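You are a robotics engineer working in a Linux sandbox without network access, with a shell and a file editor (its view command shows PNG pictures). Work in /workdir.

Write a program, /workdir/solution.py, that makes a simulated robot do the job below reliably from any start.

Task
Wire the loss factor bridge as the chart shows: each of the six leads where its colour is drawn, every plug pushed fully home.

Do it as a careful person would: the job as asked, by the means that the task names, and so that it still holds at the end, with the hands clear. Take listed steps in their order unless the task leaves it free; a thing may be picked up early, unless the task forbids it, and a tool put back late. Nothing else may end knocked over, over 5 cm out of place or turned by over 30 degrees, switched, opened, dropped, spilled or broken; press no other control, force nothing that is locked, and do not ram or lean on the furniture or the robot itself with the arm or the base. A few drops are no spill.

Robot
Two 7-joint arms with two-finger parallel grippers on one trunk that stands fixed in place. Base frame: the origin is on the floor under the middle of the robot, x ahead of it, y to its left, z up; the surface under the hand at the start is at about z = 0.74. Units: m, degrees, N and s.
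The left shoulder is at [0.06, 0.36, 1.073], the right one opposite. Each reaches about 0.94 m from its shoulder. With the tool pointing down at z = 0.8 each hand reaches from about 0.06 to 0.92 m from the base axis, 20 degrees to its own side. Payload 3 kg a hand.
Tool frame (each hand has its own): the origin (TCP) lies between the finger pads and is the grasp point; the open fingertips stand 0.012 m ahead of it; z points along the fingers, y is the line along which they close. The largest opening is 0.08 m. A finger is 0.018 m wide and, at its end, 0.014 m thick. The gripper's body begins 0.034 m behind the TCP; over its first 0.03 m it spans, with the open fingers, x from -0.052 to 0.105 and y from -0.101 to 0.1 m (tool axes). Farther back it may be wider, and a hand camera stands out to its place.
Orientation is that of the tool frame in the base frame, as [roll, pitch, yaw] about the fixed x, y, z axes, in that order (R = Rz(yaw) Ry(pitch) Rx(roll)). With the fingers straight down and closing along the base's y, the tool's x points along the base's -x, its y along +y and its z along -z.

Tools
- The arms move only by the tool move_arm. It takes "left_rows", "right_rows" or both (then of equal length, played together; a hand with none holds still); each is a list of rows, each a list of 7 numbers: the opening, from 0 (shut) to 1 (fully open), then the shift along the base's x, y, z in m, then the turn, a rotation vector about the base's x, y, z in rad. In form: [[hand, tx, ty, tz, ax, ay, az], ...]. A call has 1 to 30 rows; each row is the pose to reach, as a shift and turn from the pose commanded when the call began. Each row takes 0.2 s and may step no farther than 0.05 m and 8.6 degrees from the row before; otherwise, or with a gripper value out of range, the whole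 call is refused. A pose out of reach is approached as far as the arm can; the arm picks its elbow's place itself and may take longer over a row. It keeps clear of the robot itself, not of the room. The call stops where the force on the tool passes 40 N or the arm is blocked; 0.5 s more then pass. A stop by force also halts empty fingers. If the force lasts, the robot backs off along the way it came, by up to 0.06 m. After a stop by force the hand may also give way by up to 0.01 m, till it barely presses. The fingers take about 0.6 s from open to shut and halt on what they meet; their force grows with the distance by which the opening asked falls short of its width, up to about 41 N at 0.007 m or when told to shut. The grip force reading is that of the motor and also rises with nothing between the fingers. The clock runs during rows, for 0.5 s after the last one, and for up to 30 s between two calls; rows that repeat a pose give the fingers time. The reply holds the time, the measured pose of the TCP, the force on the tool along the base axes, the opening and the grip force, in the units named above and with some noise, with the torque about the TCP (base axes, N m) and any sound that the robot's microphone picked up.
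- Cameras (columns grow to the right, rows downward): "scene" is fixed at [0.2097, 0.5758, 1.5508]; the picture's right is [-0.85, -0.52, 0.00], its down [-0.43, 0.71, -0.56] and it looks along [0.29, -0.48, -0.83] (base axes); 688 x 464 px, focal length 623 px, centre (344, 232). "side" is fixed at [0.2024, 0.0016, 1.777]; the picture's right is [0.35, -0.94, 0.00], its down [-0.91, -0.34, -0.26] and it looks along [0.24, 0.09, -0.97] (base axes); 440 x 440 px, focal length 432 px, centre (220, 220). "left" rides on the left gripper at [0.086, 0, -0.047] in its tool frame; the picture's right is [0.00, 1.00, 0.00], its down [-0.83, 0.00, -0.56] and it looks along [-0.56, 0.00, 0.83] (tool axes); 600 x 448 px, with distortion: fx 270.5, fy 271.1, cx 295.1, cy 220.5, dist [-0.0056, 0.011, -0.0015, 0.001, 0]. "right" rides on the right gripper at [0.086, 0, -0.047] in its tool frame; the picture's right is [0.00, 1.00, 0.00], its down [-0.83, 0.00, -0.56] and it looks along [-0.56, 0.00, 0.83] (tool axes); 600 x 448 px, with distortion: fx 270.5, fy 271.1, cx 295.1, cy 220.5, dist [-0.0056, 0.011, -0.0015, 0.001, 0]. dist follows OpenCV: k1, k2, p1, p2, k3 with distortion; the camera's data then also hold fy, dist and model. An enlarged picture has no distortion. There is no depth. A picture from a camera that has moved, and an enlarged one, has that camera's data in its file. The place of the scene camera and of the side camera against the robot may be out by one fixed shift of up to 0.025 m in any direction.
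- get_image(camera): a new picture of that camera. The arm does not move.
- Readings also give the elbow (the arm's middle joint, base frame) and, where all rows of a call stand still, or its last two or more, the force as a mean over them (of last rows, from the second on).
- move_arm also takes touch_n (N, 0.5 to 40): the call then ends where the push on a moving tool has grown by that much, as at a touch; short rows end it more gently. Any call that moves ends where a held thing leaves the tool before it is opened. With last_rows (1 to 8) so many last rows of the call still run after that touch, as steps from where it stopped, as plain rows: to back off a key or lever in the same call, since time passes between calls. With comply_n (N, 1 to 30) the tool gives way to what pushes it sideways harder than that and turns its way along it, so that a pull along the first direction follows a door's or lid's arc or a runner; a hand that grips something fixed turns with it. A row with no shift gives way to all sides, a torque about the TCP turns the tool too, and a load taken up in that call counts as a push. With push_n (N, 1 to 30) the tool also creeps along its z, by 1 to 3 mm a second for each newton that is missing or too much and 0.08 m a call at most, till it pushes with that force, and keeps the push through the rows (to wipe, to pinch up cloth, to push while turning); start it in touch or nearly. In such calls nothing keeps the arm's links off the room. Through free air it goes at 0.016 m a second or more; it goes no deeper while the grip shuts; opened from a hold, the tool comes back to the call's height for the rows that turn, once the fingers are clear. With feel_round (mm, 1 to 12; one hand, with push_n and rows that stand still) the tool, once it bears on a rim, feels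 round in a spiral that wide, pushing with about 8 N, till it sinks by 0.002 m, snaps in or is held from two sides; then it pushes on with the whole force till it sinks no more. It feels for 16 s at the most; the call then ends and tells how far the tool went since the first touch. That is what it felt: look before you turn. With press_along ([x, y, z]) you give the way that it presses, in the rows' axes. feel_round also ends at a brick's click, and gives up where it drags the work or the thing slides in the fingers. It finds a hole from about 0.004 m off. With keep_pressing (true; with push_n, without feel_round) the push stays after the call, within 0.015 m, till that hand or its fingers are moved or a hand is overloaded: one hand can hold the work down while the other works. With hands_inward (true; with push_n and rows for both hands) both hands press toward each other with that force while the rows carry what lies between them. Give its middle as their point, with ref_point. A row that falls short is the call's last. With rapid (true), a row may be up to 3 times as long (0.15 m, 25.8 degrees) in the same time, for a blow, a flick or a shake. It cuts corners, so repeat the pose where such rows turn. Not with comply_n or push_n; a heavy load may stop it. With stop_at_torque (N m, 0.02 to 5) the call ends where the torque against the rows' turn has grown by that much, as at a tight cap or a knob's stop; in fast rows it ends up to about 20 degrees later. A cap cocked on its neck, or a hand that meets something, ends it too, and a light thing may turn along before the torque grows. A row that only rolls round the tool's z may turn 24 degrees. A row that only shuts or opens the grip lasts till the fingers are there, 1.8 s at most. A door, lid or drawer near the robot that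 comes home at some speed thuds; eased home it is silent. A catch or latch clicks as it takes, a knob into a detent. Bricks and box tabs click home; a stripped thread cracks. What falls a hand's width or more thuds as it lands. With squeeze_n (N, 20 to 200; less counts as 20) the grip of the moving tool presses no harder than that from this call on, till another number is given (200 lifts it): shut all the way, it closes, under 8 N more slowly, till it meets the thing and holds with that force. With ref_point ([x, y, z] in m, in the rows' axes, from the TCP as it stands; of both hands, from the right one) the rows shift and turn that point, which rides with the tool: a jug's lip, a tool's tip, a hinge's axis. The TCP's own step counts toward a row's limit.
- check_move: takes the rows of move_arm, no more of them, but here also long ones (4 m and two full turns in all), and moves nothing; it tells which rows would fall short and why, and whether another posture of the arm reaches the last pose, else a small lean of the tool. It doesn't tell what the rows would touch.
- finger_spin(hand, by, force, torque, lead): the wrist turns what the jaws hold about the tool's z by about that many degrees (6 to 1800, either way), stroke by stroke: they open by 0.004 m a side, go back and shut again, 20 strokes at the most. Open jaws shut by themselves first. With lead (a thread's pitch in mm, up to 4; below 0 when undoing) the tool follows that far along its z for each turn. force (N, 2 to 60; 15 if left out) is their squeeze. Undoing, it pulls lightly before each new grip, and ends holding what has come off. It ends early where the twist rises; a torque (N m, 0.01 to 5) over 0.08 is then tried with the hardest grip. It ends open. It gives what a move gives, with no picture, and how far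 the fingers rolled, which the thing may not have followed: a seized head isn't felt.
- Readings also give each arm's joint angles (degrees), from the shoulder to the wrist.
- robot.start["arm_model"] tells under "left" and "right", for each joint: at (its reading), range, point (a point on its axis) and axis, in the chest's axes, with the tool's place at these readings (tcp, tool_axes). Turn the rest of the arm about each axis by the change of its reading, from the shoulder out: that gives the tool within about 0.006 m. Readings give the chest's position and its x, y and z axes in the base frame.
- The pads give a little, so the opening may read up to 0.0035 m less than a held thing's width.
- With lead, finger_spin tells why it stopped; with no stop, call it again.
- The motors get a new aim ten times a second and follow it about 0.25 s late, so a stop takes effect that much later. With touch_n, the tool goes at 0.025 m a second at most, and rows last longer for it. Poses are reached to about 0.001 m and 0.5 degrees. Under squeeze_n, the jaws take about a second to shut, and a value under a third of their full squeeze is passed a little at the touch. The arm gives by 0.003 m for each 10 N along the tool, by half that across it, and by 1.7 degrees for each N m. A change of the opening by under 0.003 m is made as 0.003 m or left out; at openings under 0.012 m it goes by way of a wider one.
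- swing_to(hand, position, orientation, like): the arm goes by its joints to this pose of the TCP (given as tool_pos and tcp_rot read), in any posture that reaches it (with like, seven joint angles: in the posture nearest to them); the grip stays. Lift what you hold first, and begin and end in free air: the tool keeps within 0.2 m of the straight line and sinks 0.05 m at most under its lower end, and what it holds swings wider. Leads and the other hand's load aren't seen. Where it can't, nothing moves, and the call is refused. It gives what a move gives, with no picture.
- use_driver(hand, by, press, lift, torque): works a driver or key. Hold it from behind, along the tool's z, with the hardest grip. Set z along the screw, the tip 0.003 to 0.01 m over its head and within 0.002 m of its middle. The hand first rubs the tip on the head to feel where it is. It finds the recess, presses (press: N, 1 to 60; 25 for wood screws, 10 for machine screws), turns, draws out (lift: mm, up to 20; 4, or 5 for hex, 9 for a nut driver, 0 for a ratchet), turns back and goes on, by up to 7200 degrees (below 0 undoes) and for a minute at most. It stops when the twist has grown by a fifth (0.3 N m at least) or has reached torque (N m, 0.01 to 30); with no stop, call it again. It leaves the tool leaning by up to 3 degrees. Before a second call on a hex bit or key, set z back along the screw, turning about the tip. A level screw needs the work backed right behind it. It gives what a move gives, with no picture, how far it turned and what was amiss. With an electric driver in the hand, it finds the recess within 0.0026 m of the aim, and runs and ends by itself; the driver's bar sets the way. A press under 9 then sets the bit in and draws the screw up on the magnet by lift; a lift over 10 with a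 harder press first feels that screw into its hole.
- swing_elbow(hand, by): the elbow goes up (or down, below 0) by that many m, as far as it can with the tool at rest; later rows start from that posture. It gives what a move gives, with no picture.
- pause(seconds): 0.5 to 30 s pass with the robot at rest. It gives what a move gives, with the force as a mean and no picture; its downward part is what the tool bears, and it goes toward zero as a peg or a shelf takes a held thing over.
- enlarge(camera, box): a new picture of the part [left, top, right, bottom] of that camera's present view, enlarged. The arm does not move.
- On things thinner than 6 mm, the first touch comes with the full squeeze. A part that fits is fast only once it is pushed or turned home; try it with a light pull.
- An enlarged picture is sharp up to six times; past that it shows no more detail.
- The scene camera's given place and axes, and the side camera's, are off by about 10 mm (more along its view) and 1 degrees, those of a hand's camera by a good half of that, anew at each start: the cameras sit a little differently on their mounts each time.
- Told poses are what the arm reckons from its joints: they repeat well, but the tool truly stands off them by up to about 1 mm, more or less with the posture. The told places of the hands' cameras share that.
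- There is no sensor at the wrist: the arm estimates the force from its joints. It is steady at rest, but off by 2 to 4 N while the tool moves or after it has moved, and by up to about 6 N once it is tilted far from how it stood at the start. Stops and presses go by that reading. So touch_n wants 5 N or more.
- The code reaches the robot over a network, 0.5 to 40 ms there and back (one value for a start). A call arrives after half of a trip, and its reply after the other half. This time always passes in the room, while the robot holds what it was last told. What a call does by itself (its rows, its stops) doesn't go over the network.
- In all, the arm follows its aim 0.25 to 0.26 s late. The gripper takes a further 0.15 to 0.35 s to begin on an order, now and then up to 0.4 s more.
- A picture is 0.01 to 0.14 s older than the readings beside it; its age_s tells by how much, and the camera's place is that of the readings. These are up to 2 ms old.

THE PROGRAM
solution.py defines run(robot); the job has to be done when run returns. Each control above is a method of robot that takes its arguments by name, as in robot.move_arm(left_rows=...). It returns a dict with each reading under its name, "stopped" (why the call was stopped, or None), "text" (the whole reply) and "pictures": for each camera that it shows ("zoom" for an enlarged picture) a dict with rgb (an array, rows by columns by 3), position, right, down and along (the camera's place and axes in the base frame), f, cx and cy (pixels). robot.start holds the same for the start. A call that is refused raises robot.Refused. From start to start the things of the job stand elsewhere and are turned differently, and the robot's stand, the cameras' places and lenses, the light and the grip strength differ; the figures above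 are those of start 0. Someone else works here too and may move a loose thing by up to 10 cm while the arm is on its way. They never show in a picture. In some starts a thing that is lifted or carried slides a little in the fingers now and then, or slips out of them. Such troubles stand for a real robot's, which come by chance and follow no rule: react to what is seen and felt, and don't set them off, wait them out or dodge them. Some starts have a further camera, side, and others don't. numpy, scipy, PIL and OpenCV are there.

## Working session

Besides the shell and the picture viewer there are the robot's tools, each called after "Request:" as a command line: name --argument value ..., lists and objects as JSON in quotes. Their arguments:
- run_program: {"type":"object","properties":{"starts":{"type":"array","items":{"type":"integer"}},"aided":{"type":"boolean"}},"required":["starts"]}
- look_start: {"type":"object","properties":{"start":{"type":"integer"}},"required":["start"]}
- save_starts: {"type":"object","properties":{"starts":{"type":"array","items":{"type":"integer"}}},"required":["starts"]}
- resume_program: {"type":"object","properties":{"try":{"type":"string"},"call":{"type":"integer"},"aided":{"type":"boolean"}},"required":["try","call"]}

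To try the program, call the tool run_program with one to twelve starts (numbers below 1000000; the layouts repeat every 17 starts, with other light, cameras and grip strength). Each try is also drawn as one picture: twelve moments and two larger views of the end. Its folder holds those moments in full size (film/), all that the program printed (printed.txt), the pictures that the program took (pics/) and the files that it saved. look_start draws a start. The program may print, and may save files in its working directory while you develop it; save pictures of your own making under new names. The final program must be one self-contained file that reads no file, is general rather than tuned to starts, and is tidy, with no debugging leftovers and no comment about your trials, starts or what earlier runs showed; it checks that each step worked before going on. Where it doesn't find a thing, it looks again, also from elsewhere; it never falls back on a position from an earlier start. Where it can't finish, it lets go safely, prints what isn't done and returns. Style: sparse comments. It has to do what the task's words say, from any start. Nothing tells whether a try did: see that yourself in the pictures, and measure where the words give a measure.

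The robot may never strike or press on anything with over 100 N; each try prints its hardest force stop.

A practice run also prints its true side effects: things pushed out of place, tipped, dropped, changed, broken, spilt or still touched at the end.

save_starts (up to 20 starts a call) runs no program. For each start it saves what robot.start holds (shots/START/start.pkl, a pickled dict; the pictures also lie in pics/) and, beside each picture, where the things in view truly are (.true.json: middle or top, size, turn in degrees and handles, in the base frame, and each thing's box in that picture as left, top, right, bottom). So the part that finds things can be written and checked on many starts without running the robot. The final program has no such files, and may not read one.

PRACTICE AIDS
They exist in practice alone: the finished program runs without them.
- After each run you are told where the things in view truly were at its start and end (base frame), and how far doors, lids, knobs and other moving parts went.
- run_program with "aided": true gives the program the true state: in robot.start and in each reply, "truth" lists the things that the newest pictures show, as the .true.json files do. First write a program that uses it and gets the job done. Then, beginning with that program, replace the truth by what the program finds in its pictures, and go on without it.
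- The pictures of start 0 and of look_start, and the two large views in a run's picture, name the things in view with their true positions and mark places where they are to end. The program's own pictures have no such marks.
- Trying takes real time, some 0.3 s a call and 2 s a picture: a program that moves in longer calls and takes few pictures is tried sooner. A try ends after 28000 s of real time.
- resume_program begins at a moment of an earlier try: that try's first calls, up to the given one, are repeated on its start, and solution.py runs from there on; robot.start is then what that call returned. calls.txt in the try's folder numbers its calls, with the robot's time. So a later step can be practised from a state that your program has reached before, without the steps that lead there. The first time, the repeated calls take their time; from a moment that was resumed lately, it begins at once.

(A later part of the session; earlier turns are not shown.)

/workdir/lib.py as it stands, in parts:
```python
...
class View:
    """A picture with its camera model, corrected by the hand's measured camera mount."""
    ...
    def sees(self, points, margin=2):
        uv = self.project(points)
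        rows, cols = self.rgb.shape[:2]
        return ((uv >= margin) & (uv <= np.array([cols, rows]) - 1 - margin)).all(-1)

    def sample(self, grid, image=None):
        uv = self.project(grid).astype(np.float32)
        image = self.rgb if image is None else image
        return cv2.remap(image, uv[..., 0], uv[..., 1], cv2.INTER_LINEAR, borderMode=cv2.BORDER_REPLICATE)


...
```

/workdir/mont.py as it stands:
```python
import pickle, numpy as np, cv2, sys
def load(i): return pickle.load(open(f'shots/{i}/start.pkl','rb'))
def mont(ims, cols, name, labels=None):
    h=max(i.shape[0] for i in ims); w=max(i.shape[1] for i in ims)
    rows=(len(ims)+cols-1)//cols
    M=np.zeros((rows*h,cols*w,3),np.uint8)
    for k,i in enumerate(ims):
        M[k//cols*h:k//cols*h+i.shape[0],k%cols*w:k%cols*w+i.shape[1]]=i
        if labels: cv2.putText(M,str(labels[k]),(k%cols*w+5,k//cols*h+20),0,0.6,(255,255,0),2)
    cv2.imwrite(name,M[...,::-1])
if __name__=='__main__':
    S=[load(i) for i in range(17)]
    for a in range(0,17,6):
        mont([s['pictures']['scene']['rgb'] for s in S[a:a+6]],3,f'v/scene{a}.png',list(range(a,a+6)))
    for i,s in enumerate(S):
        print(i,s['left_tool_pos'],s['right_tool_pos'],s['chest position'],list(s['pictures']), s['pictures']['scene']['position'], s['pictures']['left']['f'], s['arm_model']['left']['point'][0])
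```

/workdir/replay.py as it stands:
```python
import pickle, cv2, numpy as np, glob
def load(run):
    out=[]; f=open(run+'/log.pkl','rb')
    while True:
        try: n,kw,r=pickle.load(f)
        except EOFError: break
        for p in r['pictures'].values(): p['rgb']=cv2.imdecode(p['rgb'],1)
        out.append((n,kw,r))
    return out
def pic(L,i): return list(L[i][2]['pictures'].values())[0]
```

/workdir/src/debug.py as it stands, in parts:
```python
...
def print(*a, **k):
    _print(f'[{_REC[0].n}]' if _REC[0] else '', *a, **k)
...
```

```bash
cd /workdir && grep -v "push " runs/010_start13/printed.txt | cut -c1-210 | head -120
```

```text
[16] left 49 0.09 [ 0.54 -0.24  0.33] [-5.3 -6.7  7.2] [0.6269 0.1162 0.7798 0.0013]
[36] right 46 0.1 [-0.25  0.33 -0.01] [0.3 1.  3.6] [0.6265 0.1166 0.7798 0.0007]
[44] PLUG red [0.5626 0.3531 0.7479] -30 -> 0 left
[46]    fit [0.5637 0.3524 0.7483] yaw -30.6 pitch -1.0 agree 1.00 1.00 score 1.64
[46]    grip 0 35 0 -0.006 0.0022 cost 0.00
[49]    gap 0.0148 34.8 [0.0003 0.     0.0008] [0.1459, 0.675, 1.0839]
[50]    held: along 0.2 across -0.0 up -1.4 yaw -0.1 pitch 0.5 agree 1.00 1.00
[55]    hole 2 [-0.1  0.4  0.2]
[56]    held: along -0.0 across -0.1 up -0.2 yaw -0.2 pitch 1.1 agree 1.00 1.00
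[58]    pre [-2.9  0.1 -0.1] [0.6 0.6 0.3] [0.1322, 0.678, 1.0869]
[59]     [59] move_arm stopped: stopped in row 6 (left hand): the force on the tool changed by as much as was asked; the commanded pose now li
[59]    stage1 [ 5.3 -0.6 -0.2] [-0.3  0.4 -0.1]
[71] PLUG red [0.5267 0.2991 0.7479] -25 -> 3 left
[73]    fit [0.5271 0.2985 0.7483] yaw -22.8 pitch -1.2 agree 1.00 1.00 score 1.60
[73]    grip 0 35 0 -0.006 0.0022 cost 0.00
[76]    gap 0.0148 34.6 [ 0.0003 -0.0005  0.0008] [0.1541, 0.6732, 1.081]
[77]    held: along -0.0 across 0.2 up -1.6 yaw 0.2 pitch 0.4 agree 1.00 1.00
[82]    hole 2 [-0.   0.2  0. ]
[83]    held: along -0.0 across -0.0 up 0.2 yaw -0.2 pitch 0.7 agree 1.00 1.00
[85]    pre [-2.3  0.2  0.2] [-0.6 -0.2  0.2] [0.246, 0.627, 1.1042]
[86]    stage1 [ 4.8 -0.3  0.1] [-6.7  2.   0.7]
[99] PLUG black [0.5687 0.2381 0.7479] -10 -> 2 left
[101]    fit [0.5699 0.2371 0.748 ] yaw -10.1 pitch -0.5 agree 0.75 1.00 score 1.59
[101]    grip 0 35 0 -0.011 0.0045 cost 0.73
[104]    gap 0.0148 35.2 [-0.0001 -0.0003  0.0008] [0.2391, 0.6319, 1.0961]
[105]    held: along 0.0 across 0.1 up -0.2 yaw -0.1 pitch -4.7 agree 0.63 1.00
[110]    hole 2 [ 0.   0.2 -0.1]
[111]    held: along -0.0 across 0.2 up -1.0 yaw 0.1 pitch -0.6 agree 0.91 1.00
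[113]    pre [-3.  -0.1 -0.3] [-1.1 -0.6 -0.4] [0.1941, 0.6541, 1.1169]
[114]    stage1 [ 6.2 -0.  -0.2] [-6.2 -1.8  1.6]
[122]     [122] move_arm stopped: stopped in row 8 (left hand): the force on the tool passed its limit at 42 N (the readings are from after the 
[124] PLUG black [0.5578 0.1721 0.7479] -10 -> 6 left
[126]    fit [0.5583 0.172  0.7472] yaw -10.8 pitch -0.7 agree 0.98 1.00 score 1.57
[126]    grip 0 35 0 -0.006 0.0022 cost 0.00
[129]    gap 0.0148 34.8 [-0.     -0.      0.0002] [0.2911, 0.587, 1.1141]
[130]    held: along -0.4 across -0.0 up 0.9 yaw -0.5 pitch -6.0 agree 0.50 1.00
[135]    hole 2 [ 0.1  0.  -0.4]
[136]    held: along 0.5 across 0.2 up -0.7 yaw 0.4 pitch -0.1 agree 0.86 1.00
[138]    pre [-3.2 -0.1 -0.4] [-0.9  0.  -1.1] [0.3479, 0.5091, 1.111]
[139]    stage1 [4.6 0.1 0.1] [-3.4  0.2  1. ]
[150] PLUG green [0.529  0.0041 0.7479] 15 -> 8 left
[152]    fit [0.5293 0.0038 0.7479] yaw 14.9 pitch -0.6 agree 1.00 1.00 score 1.64
[152]    grip 0 35 0 -0.006 0.0022 cost 0.00
[155]    gap 0.0148 35.7 [ 0.0002  0.0002 -0.    ] [0.3791, 0.4041, 1.127]
[156]    held: along -0.0 across 0.2 up -0.0 yaw 0.3 pitch 1.2 agree 1.00 1.00
[161]    hole 2 [-0.2  0.2 -0.1]
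[162]    held: along -0.2 across 0.1 up -0.5 yaw -0.1 pitch 0.7 agree 1.00 1.00
[164]    pre [-2.9  0.1 -0.1] [-1.1  0.8  0.6] [0.375, 0.428, 1.128]
[165]    stage1 [ 6.5 -0.3  0.1] [-2.5  0.3  0. ]
[175] PLUG green [0.5119 0.069  0.7479] 10 -> 5 left
[177]    fit [0.5134 0.0686 0.7478] yaw 9.0 pitch -0.7 agree 1.00 1.00 score 1.62
[177]    grip 0 35 0 -0.006 0.0022 cost 0.00
[180]    gap 0.0148 35.1 [0.0003 0.     0.0003] [0.3591, 0.459, 1.1589]
[181]    held: along 0.0 across -0.1 up -0.3 yaw 0.2 pitch 1.0 agree 1.00 1.00
[186]    hole 2 [-0.5  0.2  1. ]
[187]    held: along -0.3 across 0.4 up -0.5 yaw -0.0 pitch -0.1 agree 1.00 1.00
[189]    pre [-2.1 -0.3 -0.1] [-0.4 -0.5  0.3] [0.3151, 0.5379, 1.171]
[190]     [190] move_arm stopped: stopped in row 6 (left hand): the force on the tool changed by as much as was asked; the commanded pose now li
[190]    stage1 [ 5.2  0.3 -0.9] [-2.3 -0.8 -0.5]
[203] PLUG red [ 0.5812 -0.1099  0.7479] 10 -> 10 right
[205]    fit [ 0.582  -0.1102  0.7486] yaw 11.5 pitch -1.1 agree 1.00 1.00 score 1.63
[205]    grip 0 35 0 -0.006 0.0022 cost 0.00
[208]    gap 0.0148 34.4 [0.     0.0001 0.0006] [0.3089, -0.294, 1.274]
[209]    held: along 0.5 across -0.1 up -1.1 yaw 0.2 pitch 1.1 agree 1.00 1.00
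[214]    hole 2 [ 0.  -0.3 -0. ]
[215]    held: along 0.0 across -0.1 up -0.3 yaw -0.1 pitch 0.1 agree 1.00 1.00
[217]    pre [-3.2  0.8 -0. ] [-3.  -2.1 -0.4] [0.2878, -0.2931, 1.297]
[218]     [218] move_arm stopped: stopped in row 7 (right hand): the force on the tool changed by as much as was asked; the commanded pose now l
[218]    stage1 [ 5.  -0.3  0.2] [-3.1 -2.9 -1.4]
[233] PLUG red [ 0.5701 -0.0449  0.7479] 5 -> 4 left
[235]    fit [ 0.5708 -0.0454  0.7483] yaw 5.3 pitch -1.1 agree 1.00 1.00 score 1.63
[235]    grip 0 35 0 -0.006 0.0022 cost 0.00
[238]    gap 0.0148 34.8 [-0.0008  0.0001  0.0007] [0.3672, 0.3269, 1.1791]
[239]    held: along 1.4 across 0.2 up -1.2 yaw 0.1 pitch 1.0 agree 1.00 1.00
[244]    hole 2 [-0.2  0.   0.3]
[245]    held: along -0.4 across -0.2 up -0.4 yaw 0.1 pitch 0.7 agree 1.00 1.00
[247]    pre [-3.5 -0.1 -0.3] [-0.7 -1.8 -1.3] [0.2998, 0.4839, 1.257]
[248]    stage1 [ 6.1 -0.2 -0.2] [-2.9 -1.5 -1.3]
[260] PLUG blue [ 0.4493 -0.232   0.7479] -60 -> 7 right
[262]    fit [ 0.4493 -0.2337  0.748 ] yaw -62.5 pitch -1.3 agree 1.00 1.00 score 1.59
[262]    grip 0 35 0 -0.006 0.0022 cost 0.00
[265]    gap 0.0148 35.1 [ 0.0002 -0.0003 -0.0001] [0.1482, -0.1311, 1.2891]
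[266]    held: along 0.0 across -0.2 up -0.6 yaw 0.2 pitch 0.5 agree 1.00 1.00
[271]    hole 2 [-0.9 -1.3  0.4]
[272]    held: along 0.1 across -0.3 up -0.5 yaw -0.5 pitch 0.2 agree 1.00 1.00
[274]    pre [-3.3  0.2 -0.6] [-1.9 -1.4  0.6] [0.208, -0.1241, 1.2441]
[275]     [275] move_arm stopped: stopped in row 6 (right hand): the force on the tool changed by as much as was asked; the commanded pose now l
[275]    stage1 [ 2.7  0.1 -0.7] [-3.8 -2.2 -0.3]
[290] PLUG blue [ 0.5101 -0.081   0.7479] -60 -> 1 left
[292]    fit [ 0.512  -0.0822  0.7485] yaw -59.0 pitch -2.3 agree 0.62 1.00 score 1.53
[292]    grip 0 35 7 -0.006 0.0022 cost 0.70
[295]    gap 0.0148 35.1 [0.0009 0.0008 0.0005] [0.288, 0.194, 1.2368]
[296]    held: along 1.0 across 0.3 up -0.8 yaw 1.0 pitch -1.2 agree 0.94 0.46
[297] the left arm did not get through: None
[298]     [298] move_arm stopped: stopped in row 7 (left hand): the force on the tool passed its limit at 56 N (the readings are from after the 
[305]    check left left hand would fall short: row 7, 8, 9, 10 (row 7: joint 6 at its end (1 is at the shoulder); short by 0.328 m and 30.0 degrees; another posture of the arm reaches the last pose)
[307] SHIFT blue [ 0.4611 -0.039   0.7479] -40 -> [0.4918 0.221  0.7479] right
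[309]    fit [ 0.4619 -0.0399  0.752 ] yaw -43.8 pitch -15.3 agree 0.89 0.43 score 1.57
[309]    grip 0 35 0 -0.006 0.0045 cost 0.40
[312]    gap 0.0148 35.2 [ 0.0005  0.0003 -0.0005] [0.1361, -0.119, 1.2801]
[313]    held: along -1.6 across 0.7 up 2.4 yaw 3.1 pitch -8.1 agree 0.75 0.19
[313] the blue plug does not sit well in the fingers
[322]    check left left hand would fall short: row 2, 3, 5, 8, 9, 10, 11 (row 2: joint 4, 7 at its end (1 is at the shoulder); short by 0.076 m and 9.0 degrees; another posture of the arm reaches the last pose
[323] SHIFT blue [ 0.3741 -0.0521  0.7479] -35 -> [0.4918 0.221  0.7479] right
[325]    fit [ 0.3744 -0.053   0.7482] yaw -36.5 pitch -1.1 agree 1.00 1.00 score 1.62
[325]    grip 0 35 0 -0.006 0.0022 cost 0.02
[328]    gap 0.0148 34.7 [-0.0004  0.0003  0.0007] [0.1969, -0.1971, 1.3209]
[329]    held: along 0.6 across -0.3 up -1.0 yaw -0.0 pitch 0.3 agree 1.00 1.00
[338]    check left left hand would fall short: row 2, 3, 4, 5, 6, 7 (row 2: joint 1, 7 at its end (1 is at the shoulder); short by 0.058 m and 35.0 degrees; another posture of the arm reaches the last pose)
[339]    check left left hand would fall short: row 17, 18, 19, 20 (row 17: joint 2, 7 at its end (1 is at the shoulder); short by 0.014 m and 22.0 degrees; another posture of the arm reaches the last pose)
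[340]    check left left hand would fall short: row 2, 3, 4, 5, 6, 7, 8, 9 (row 2: joint 1, 7 at its end (1 is at the shoulder); short by 0.058 m and 35.0 degrees; another posture of the arm reaches the last po
[341]    check left left hand would fall short: row 17, 18 (row 17: joint 4, 7 at its end (1 is at the shoulder); short by 0.004 m and 6.0 degrees; another posture of the arm reaches the last pose)
[343]    check right right hand would fall short: row 8, 9, 10 (row 8: the arm would meet the other arm; short by 0.029 m and 10.0 degrees; another posture of the arm reaches the last pose)
[344]    check left left hand would fall short: row 3, 4 (row 3: joint 1, 3, 7 at its end (1 is at the shoulder); short by 0.136 m and 33.0 degrees; another posture of the arm reaches the last pose)
[345]    check left left hand would fall short: row 18 (row 18: joint 4 at its end (1 is at the shoulder); short by 0.067 m and 0.0 degrees; another posture of the arm reaches the last pose)
[346] SHIFT blue [0.4688 0.216  0.7479] -45 -> [0.3566 0.3108 0.7479] right
[348]    fit [0.4698 0.2165 0.7627] yaw -40.9 pitch 4.3 agree 0.29 0.95 score 1.47
[348] what looked like a blue plug is none
[354]    check left left hand would fall short: row 2, 3, 4, 5, 6, 7, 8, 9, 10, 11, 12 (row 2: joint 1, 7 at its end (1 is at the shoulder); short by 0.03 m and 13.0 degrees; another posture of the arm reaches 
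[355]    check left left hand would fall short: row 15, 16, 17, 18 (row 15: joint 2, 7 at its end (1 is at the shoulder); short by 0.014 m and 23.0 degrees; another posture of the arm reaches the last pose)
```

View /workdir/runs/010_start13/film.png

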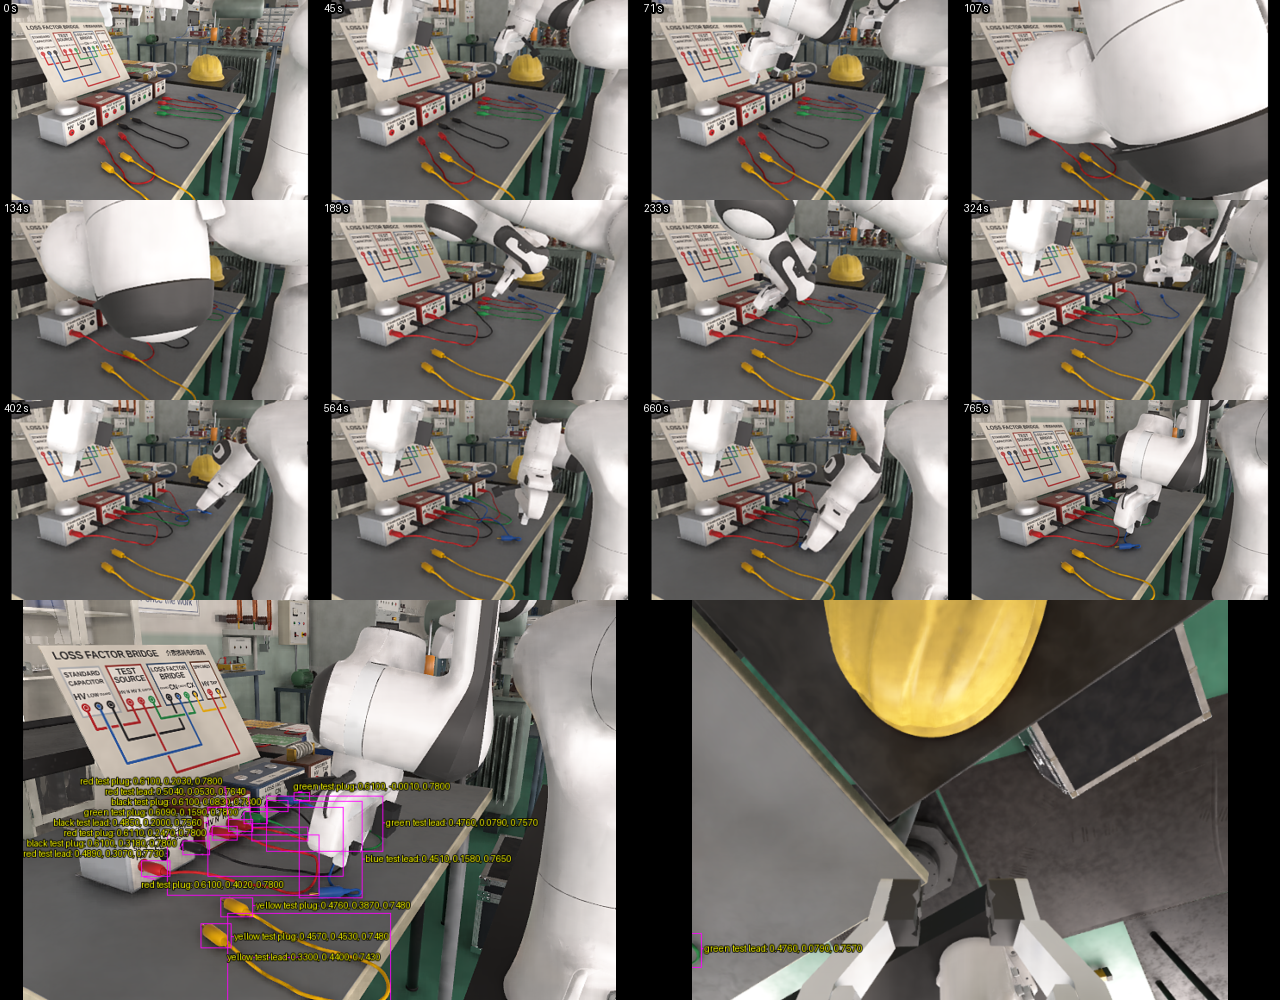

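```bash
cd /workdir && cat > jl.py <<'E'
import sys,pickle,numpy as np
from replay import *
np.set_printoptions(precision=3,suppress=True,linewidth=220)
def loadq(run):
    out=[]; f=open(run+'/log.pkl','rb')
    while True:
        try: out.append(pickle.load(f))
        except EOFError: return out
if __name__=='__main__':
    L=loadq(sys.argv[1]); h=sys.argv[2]
    for rg in sys.argv[3:]:
        a,b=map(int,rg.split('-'))
        for i in range(a,b+1):
            n,kw,r=L[i]
            if f'{h}_rows' in kw and n=='move_arm' or (n.startswith('swing') and kw['hand']==h):
                print(i,len(kw.get(f'{h}_rows',[])),r['time_s'],r[h+'_tool_pos'],r[h+'_tcp_rot'],np.round(r[h+'_joint angles']).astype(int),r[h+'_wrist_force'],(r['stopped'] or '')[:300])
E
python3 - <<'E'
from jl import *
L=loadq('runs/010_start13')
m=L[0][2]['arm_model']
for h in m: print(h,m[h]['range'])
E
python3 jl.py runs/010_start13 left 1-23 43-49 112-112 120-126 287-304; echo; python3 jl.py runs/010_start2 left 43-49 68-72
```

```text
left [[-164.0, 164.0], [-99.0, 99.0], [-164.0, 164.0], [6.0, 174.0], [-164.0, 164.0], [-33.0, 179.0], [-209.0, 119.0]]
right [[-164.0, 164.0], [-99.0, 99.0], [-164.0, 164.0], [6.0, 174.0], [-164.0, 164.0], [-33.0, 179.0], [-209.0, 119.0]]
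1 6 1.8 [0.4395, 0.5001, 1.0594] [180.0, 0.0, -180.0] [ -6 -25 -13 145  -6  59 -15] [-0.5, 0.6, -0.5] 
3 15 8.5 [0.4404, 0.0198, 0.9606] [-179.8, 22.1, 179.9] [ -2  -2  45 143 -32  25  71] [0.3, 1.7, 1.6] 
7 11 11.6 [0.5099, 0.3252, 0.8998] [179.7, 9.9, 150.5] [ -2  -1   7 152  12  20 -36] [-1.7, 0.5, -0.3] 
9 23 16.9 [0.4859, 0.1578, 0.8791] [-179.9, -45.0, 35.0] [ 15   8  20 144 -82  45 -40] [-1.4, 0.6, 3.2] 
11 9 19.4 [0.4527, 0.2238, 0.8635] [-150.8, -45.9, -22.1] [  11    2   15  158 -122   40  -47] [-1.5, -0.2, 2.6] 
13 9 23.8 [0.453, 0.2853, 0.863] [150.9, -46.1, 22.0] [ -99   65   73  162 -163   39  -64] [-0.3, -1.5, -0.1] 
15 7 25.8 [0.4821, 0.2544, 0.8547] [179.9, -35.0, 0.3] [ -80   50   80  155 -126   46  -80] [-1.9, 0.9, 0.5] 
18 8 33.4 [0.4363, 0.2363, 0.9995] [179.9, -22.2, 0.0] [-101   56  118  160  -75   57 -110] [0.8, 0.5, 0.0] 
20 11 36.8 [0.4369, 0.486, 1.0002] [-179.8, -22.0, 0.1] [-134   74  109  159  -78   63 -151] [1.1, 0.3, -0.3] 
22 8 39.6 [0.4202, 0.56, 1.0199] [179.7, -14.9, 34.9] [-138   67  114  152  -70   71 -126] [-0.5, -1.4, -1.0] 
45 10 74.8 [0.5226, 0.3754, 0.8201] [-179.8, -34.8, -30.0] [ -98   72   66  144 -116   29 -152] [1.9, -0.1, -0.3] 
47 4 76.3 [0.5585, 0.3563, 0.7789] [179.6, -35.2, -30.3] [ -89   79   62  136 -121   30 -150] [1.2, -0.3, -1.2] 
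48 6 78.1 [0.5589, 0.3555, 0.7586] [180.0, -34.8, -30.6] [ -87   80   60  134 -124   30 -149] [-0.6, -1.3, 0.8] 
49 3 79.6 [0.5589, 0.3555, 0.7586] [180.0, -34.8, -30.5] [ -87   80   60  134 -124   30 -149] [-0.5, -1.5, 0.6] 
112 6 145.6 [0.5792, 0.3184, 0.7925] [-179.8, -35.6, 0.0] [ -79   76   69  139 -136   52 -101] [-0.4, -1.0, 0.1] 
120 3 153.8 [0.5993, 0.3178, 0.7923] [179.4, -35.3, 0.5] [ -77   77   69  135 -134   51 -102] [-3.2, -2.2, 0.7] 
121 4 155.1 [0.5847, 0.3182, 0.8522] [179.7, -35.3, 0.3] [ -83   73   77  141 -126   53 -105] [-0.9, 0.1, -2.3] 
122 9 158.1 [0.5065, 0.1873, 0.9314] [-179.5, -21.7, 0.2] [ -72   66   95  146  -95   69 -100] [1.7, 0.6, -3.8] stopped in row 8 (left hand): the force on the tool passed its limit at 42 N (the readings are from after the stop); the commanded pose is now the measured one
125 8 160.6 [0.513, 0.1801, 0.8191] [180.0, -35.0, -9.8] [ -66   71   73  146 -132   57  -92] [-1.2, -0.9, 0.2] 
291 21 361.5 [0.4829, -0.0436, 0.8169] [-179.8, -35.0, -52.9] [  30   33   11  136   -7  -23 -189] [1.6, 0.6, -0.2] 
293 4 363.1 [0.5085, -0.0779, 0.7797] [-179.9, -35.0, -52.4] [  34   42    9  126   -5  -21 -189] [-0.4, -0.6, -1.3] 
294 6 364.9 [0.5099, -0.0764, 0.7585] [179.6, -34.9, -51.6] [  34   45    9  124   -6  -23 -188] [1.1, 0.4, -1.5] 
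295 3 366.4 [0.5098, -0.0763, 0.7586] [179.6, -34.9, -51.6] [  34   45    9  124   -6  -23 -188] [1.0, 0.7, -1.4] 
297 27 370.1 [0.4597, 0.061, 0.8261] [179.9, -35.0, -37.2] [  37   25    0  152   -1  -32 -180] [9.8, -21.4, -4.4] 
298 9 372.1 [0.4385, 0.0172, 0.821] [-178.1, -35.0, -10.6] [  85   33  -25  141   57  -19 -182] [12.5, 15.7, -1.9] stopped in row 7 (left hand): the force on the tool passed its limit at 56 N (the readings are from after the stop); the commanded pose is now the measured one
299 4 373.4 [0.4386, 0.0164, 0.7758] [-178.3, -34.7, -10.4] [  76   39  -16  139   49  -25 -175] [10.6, 13.2, 1.5] 
300 5 375.0 [0.4395, 0.0179, 0.7603] [-178.2, -34.6, -10.4] [  74   41  -15  138   47  -26 -173] [11.9, 13.1, 2.7] 
301 3 377.9 [0.4418, 0.0221, 0.7619] [-178.1, -34.8, -10.4] [  73   41  -15  139   46  -27 -172] [-0.2, -0.5, -0.5] 
302 4 379.4 [0.4226, 0.0145, 0.8194] [-178.9, -34.5, -10.1] [  88   32  -26  143   56  -19 -179] [8.5, -0.5, -2.3] 
303 8 381.6 [0.3823, 0.0156, 0.9509] [-179.8, -21.8, -0.2] [ 150   42  -93  148   48   32 -161] [0.3, -0.2, 1.0] 

44 10 70.8 [0.5254, 0.3004, 0.9497] [-179.9, -21.8, 0.1] [-113  -20  110  126 -141  -30  -29] [0.2, 1.6, 2.3] 
48 8 74.0 [0.5424, 0.2634, 0.8197] [180.0, -34.9, 5.0] [-148  -22  158  131 -152    6  -10] [-0.5, -1.1, 1.5] 
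68 2 93.0 [0.6043, 0.1971, 0.7903] [179.9, -32.2, 0.3] [-143  -37  157  111 -152   -4   -5] [-4.4, 0.2, 4.9] 
69 3 94.9 [0.6043, 0.1971, 0.7903] [179.9, -32.2, 0.3] [-143  -37  157  111 -152   -4   -5] [1.1, 0.1, 1.9] 
70 4 96.2 [0.5903, 0.1982, 0.8495] [179.9, -32.2, 0.3] [-134  -30  146  117 -142   -8  -16] [-0.1, 0.7, 1.3] 
71 9 98.6 [0.5227, 0.3325, 0.9503] [-179.9, -21.9, -0.1] [-122  -15  117  126 -148  -28  -28] [-0.9, 0.1, 1.9] 
```

```bash
cd /workdir && cat > pv.py <<'E'
import sys
from jl import *
from mont import mont
L=loadq(sys.argv[1]); ims=[];lab=[]
for a in sys.argv[2:]:
    lo,hi=map(int,a.split('-')) if '-' in a else (int(a),int(a))
    for i in range(lo,hi+1):
        for p in L[i][2]['pictures'].values(): ims.append(cv2.imdecode(p['rgb'],1)); lab.append(i)
mont(ims,min(3,len(ims)),'v/a.png',lab)
E
python3 pv.py runs/010_start13 96-101 123 288-304; ls runs/010_start13/film; python3 - <<'E'
from jl import *
L=loadq('runs/010_start13')
for i in (121,122,297,298): print(L[i][2]['text'][:900].replace('\n','; '),'\n')
print(np.array(L[122][1]['left_rows']))
E
```

```text
00_0s.png
01_45s.png
02_71s.png
03_107s.png
04_134s.png
05_189s.png
06_233s.png
07_324s.png
08_402s.png
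09_564s.png
10_660s.png
11_765s.png
time_s: 155.1; left_tool_pos: [0.5847, 0.3182, 0.8522]; left_tcp_rot: [179.7, -35.3, 0.3]; left_wrist_force: [-0.9, 0.1, -2.3]; left_torque: [0.05, -0.15, -0.13]; left_finger_gap: 0.026; left_grasp_force: 0.8; left_joint angles: [-82.6, 72.6, 76.6, 141.0, -125.9, 52.8, -104.8]; left_elbow: [0.1791, 0.6541, 1.149]; right_tool_pos: [0.4201, -0.5602, 1.0197]; right_tcp_rot: [179.9, -14.9, -35.1]; right_wrist_force: [-0.6, 0.3, 0.9]; right_torque: [0.08, -0.11, 0.01]; right_finger_gap: 0.08; right_grasp_force: 0.0; right_joint angles: [-7.3, -28.3, -23.2, 157.7, -21.6, 35.4, -158.0]; right_elbow: [-0.0257, -0.382, 1.3871]; left joints allow a turn about the tool's z of: [190.0, -230.0]; chest position: [0.0002, -0.0, 1.0731]; chest axes: [[1.0, 0.0, -0.0001], [0.0, 1.0, 0.0], [0.0001, 0.0, 1.0]] 

time_s: 158.1; left_tool_pos: [0.5065, 0.1873, 0.9314]; left_tcp_rot: [-179.5, -21.7, 0.2]; left_wrist_force: [1.7, 0.6, -3.8]; left_mean force: [14.45, 16.88, -30.95]; left_torque: [0.15, -0.16, 0.06]; left_finger_gap: 0.03; left_grasp_force: 0.9; left_joint angles: [-71.5, 66.4, 94.8, 145.8, -95.0, 68.6, -99.6]; left_elbow: [0.2289, 0.6057, 1.2059]; right_tool_pos: [0.42, -0.5609, 1.0197]; right_tcp_rot: [179.9, -15.0, -35.1]; right_wrist_force: [-0.2, -0.8, 0.6]; right_mean force: [-0.79, -1.03, 1.3]; right_torque: [0.1, -0.07, 0.03]; right_finger_gap: 0.08; right_grasp_force: 0.1; right_joint angles: [-7.3, -28.2, -23.3, 157.7, -21.6, 35.4, -158.1]; right_elbow: [-0.0257, -0.382, 1.3871]; left joints allow a turn about the tool's z of: [110.0, -220.0]; chest position: [0.0002, 0.0002, 1.0731]; chest axes: [[1.0, -0.0001, -0.0001], [0.0001, 1.0, -0.0002], [0.0001, 0.0002, 1.0]]; stops so far: 1, the hardes 

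time_s: 370.1; left_tool_pos: [0.4597, 0.061, 0.8261]; left_tcp_rot: [179.9, -35.0, -37.2]; left_wrist_force: [9.8, -21.4, -4.4]; left_torque: [-0.14, -0.33, -0.24]; left_finger_gap: 0.0148; left_grasp_force: 35.1; left_joint angles: [36.6, 24.9, -0.2, 152.5, -1.1, -32.4, -179.6]; left_elbow: [0.2269, 0.236, 1.3251]; left hand out of reach, approached as far as the arm can: row 12 (row 12: joint 6 at its end (1 is at the shoulder); short by 0.022 m and 2.0 degrees); right_tool_pos: [0.4211, -0.5607, 1.0201]; right_tcp_rot: [-179.9, -15.1, -35.0]; right_wrist_force: [0.1, -0.5, -1.2]; right_torque: [0.07, -0.07, 0.03]; right_finger_gap: 0.0256; right_grasp_force: 0.0; right_joint angles: [-148.1, 50.7, 119.8, 153.5, -59.1, 55.8, -132.2]; right_elbow: [-0.088, -0.5359, 1.3049]; left joints allow a turn about the tool's z of: [30.0, -310.0]; chest position: [0.0005, -0.0004, 1.0731]; chest axes: [[1.0, 0.0001, 

time_s: 372.1; left_tool_pos: [0.4385, 0.0172, 0.821]; left_tcp_rot: [-178.1, -35.0, -10.6]; left_wrist_force: [12.5, 15.7, -1.9]; left_torque: [0.12, -0.26, -0.27]; left_finger_gap: 0.0152; left_grasp_force: 34.6; left_joint angles: [85.3, 32.9, -25.0, 141.2, 57.3, -19.3, -182.3]; left_elbow: [0.113, 0.129, 1.2979]; right_tool_pos: [0.4194, -0.5618, 1.0207]; right_tcp_rot: [-179.8, -15.2, -35.1]; right_wrist_force: [-0.2, -2.7, -1.0]; right_torque: [0.23, -0.1, 0.07]; right_finger_gap: 0.0256; right_grasp_force: 0.0; right_joint angles: [-148.2, 50.8, 119.8, 153.5, -59.1, 55.8, -132.2]; right_elbow: [-0.0891, -0.536, 1.3039]; left joints allow a turn about the tool's z of: [160.0, -330.0]; chest position: [-0.0006, -0.0003, 1.0729]; chest axes: [[1.0, -0.0001, 0.0003], [0.0001, 1.0, 0.0002], [-0.0003, -0.0002, 1.0]]; stops so far: 2, the hardest at 56 N; stopped in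 row 7 (left hand): the force on the tool p 

[[ 0.325  0.     0.     0.028  0.     0.     0.   ]
 [ 0.325 -0.017 -0.029  0.042  0.001  0.046 -0.   ]
 [ 0.325 -0.035 -0.058  0.056  0.002  0.093 -0.001]
 [ 0.325 -0.052 -0.087  0.07   0.002  0.139 -0.001]
 [ 0.325 -0.07  -0.116  0.084  0.003  0.186 -0.001]
 [ 0.325 -0.087 -0.145  0.098  0.004  0.232 -0.001]
 [ 0.325 -0.087 -0.145  0.098  0.004  0.232 -0.001]
 [ 0.325 -0.087 -0.145  0.098  0.004  0.232 -0.001]
 [ 0.325 -0.087 -0.145  0.098  0.004  0.232 -0.001]]
```

View /workdir/v/a.png

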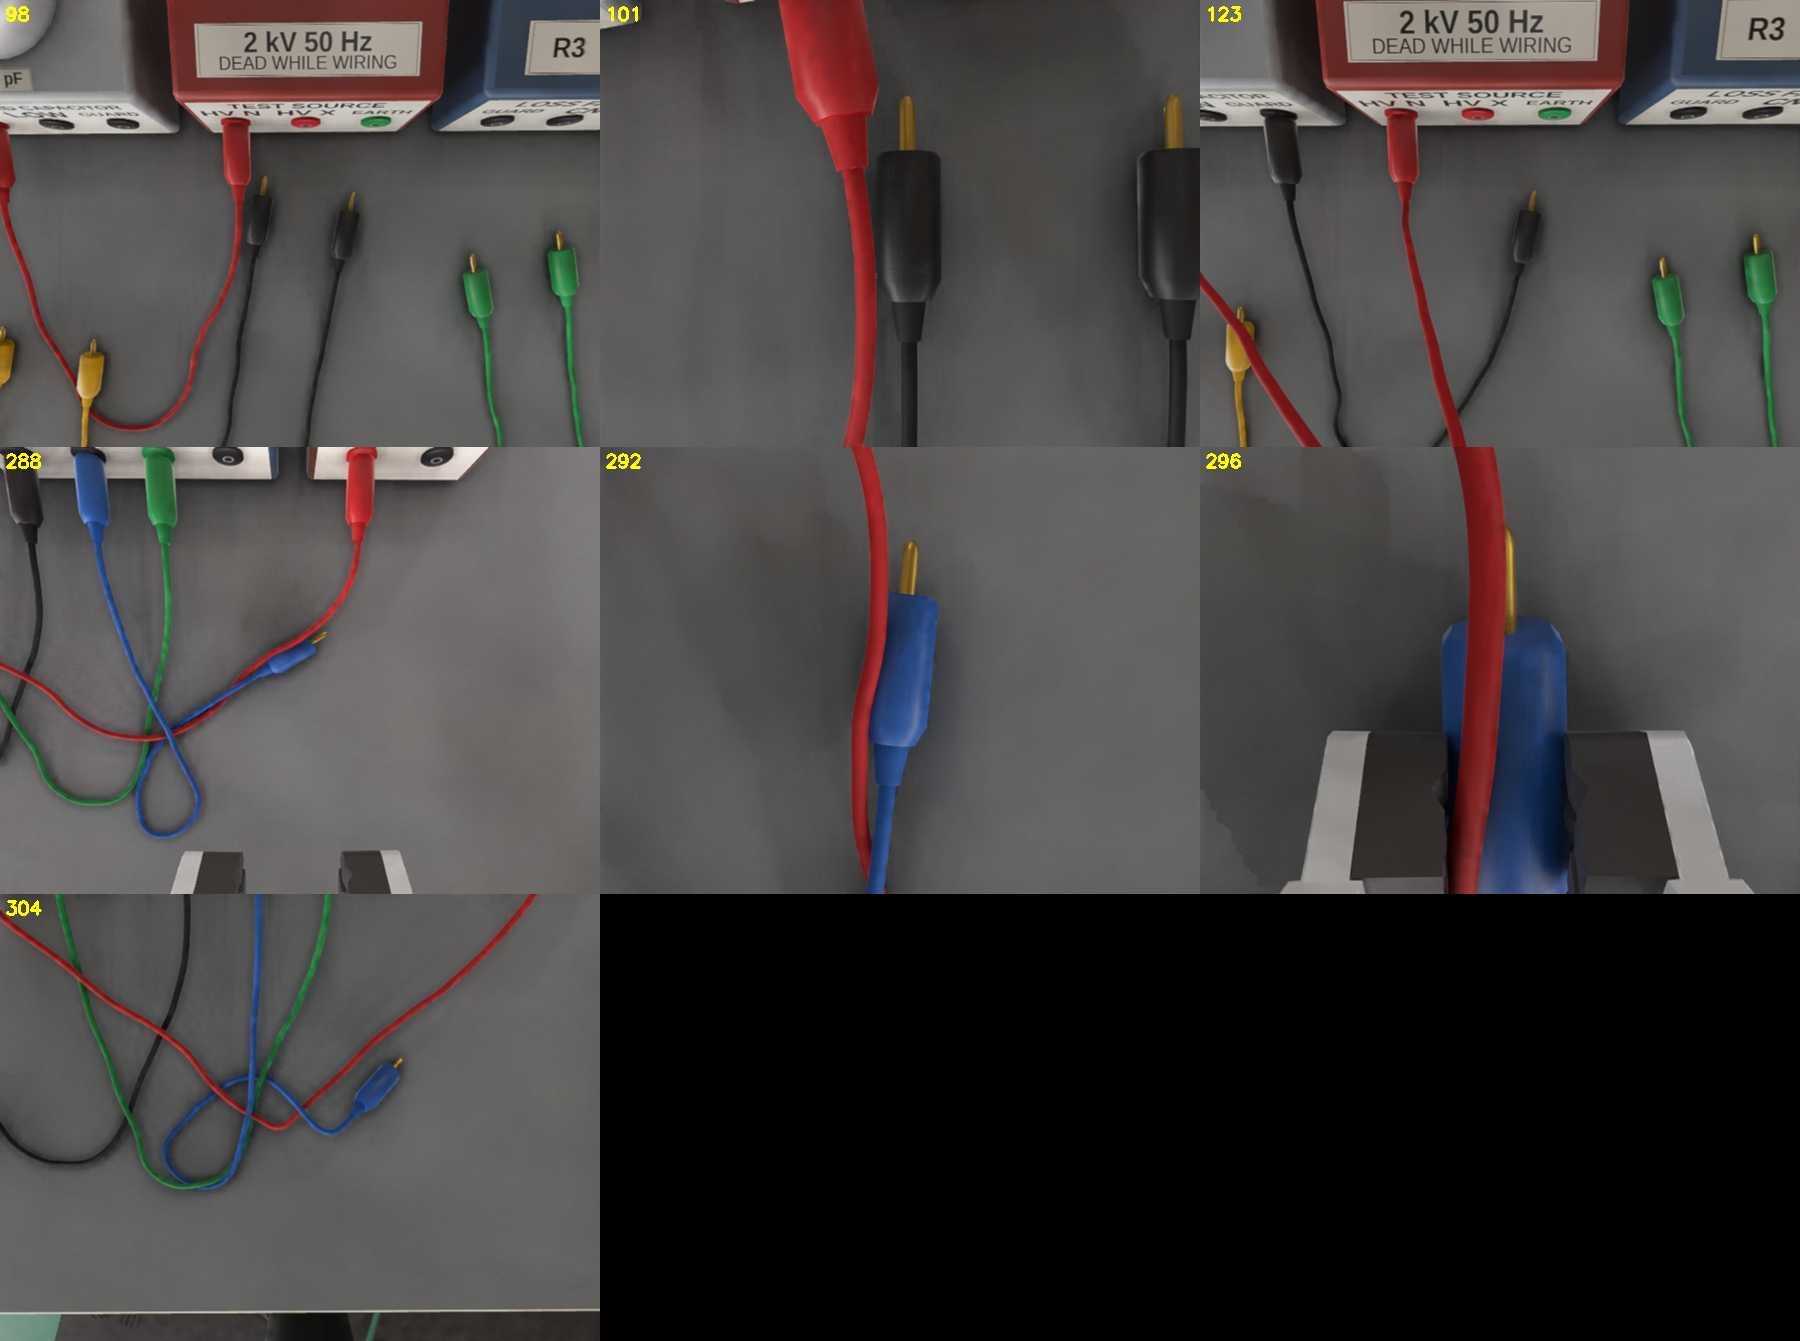

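```bash
cd /workdir && python3 pv.py runs/010_start0 232-238 && cp v/a.png v/b.png; python3 jl.py runs/010_start0 right 236-240; cat > t7.py <<'E'
import lib as S, pickle, numpy as np, cv2, json
from mont import mont
ims=[]
R={}
for k in range(17):
    s=pickle.load(open(f'shots/{k}/start.pkl','rb'))
    v=S.View(s['pictures']['scene'],np.zeros(6))
    T=json.load(open(f'shots/{k}/pics/000_scene.true.json'))
    T=T if isinstance(T,list) else T['things']
    pl=[t for t in T if 'plug' in t['name']]
    ym=np.mean([t['centre'][1] for t in pl])-0.07
    x=np.arange(0.76,0.26,-0.0016); y=np.arange(ym+0.52,ym-0.52,-0.0016)
    g=np.stack(np.broadcast_arrays(x[:,None],y[None],0.744),-1)
    im=v.sample(g); im[~v.sees(g)]=0; ims.append(im)
mont(ims,3,'v/a.png',list(range(17)))
E
python3 t7.py
```

```text
236 8 290.0 [0.4771, -0.1748, 0.8204] [-179.9, -35.4, 4.9] [-104  -33  134  159   -6  -33 -138] [-1.8, -0.1, -1.3] 
238 4 291.6 [0.5209, -0.1707, 0.7814] [179.8, -35.0, 5.1] [-120  -39  148  149   -1  -33 -145] [-0.1, 1.8, -2.3] 
239 6 292.5 [0.5209, -0.1707, 0.7791] [179.6, -34.5, 5.2] [-118  -40  145  148   -4  -33 -141] [-0.5, 2.4, -2.3] 
240 2 293.4 [0.5209, -0.1708, 0.7792] [179.6, -34.5, 5.2] [-118  -40  145  148   -4  -33 -141] [-0.6, 2.5, -2.3] 
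```

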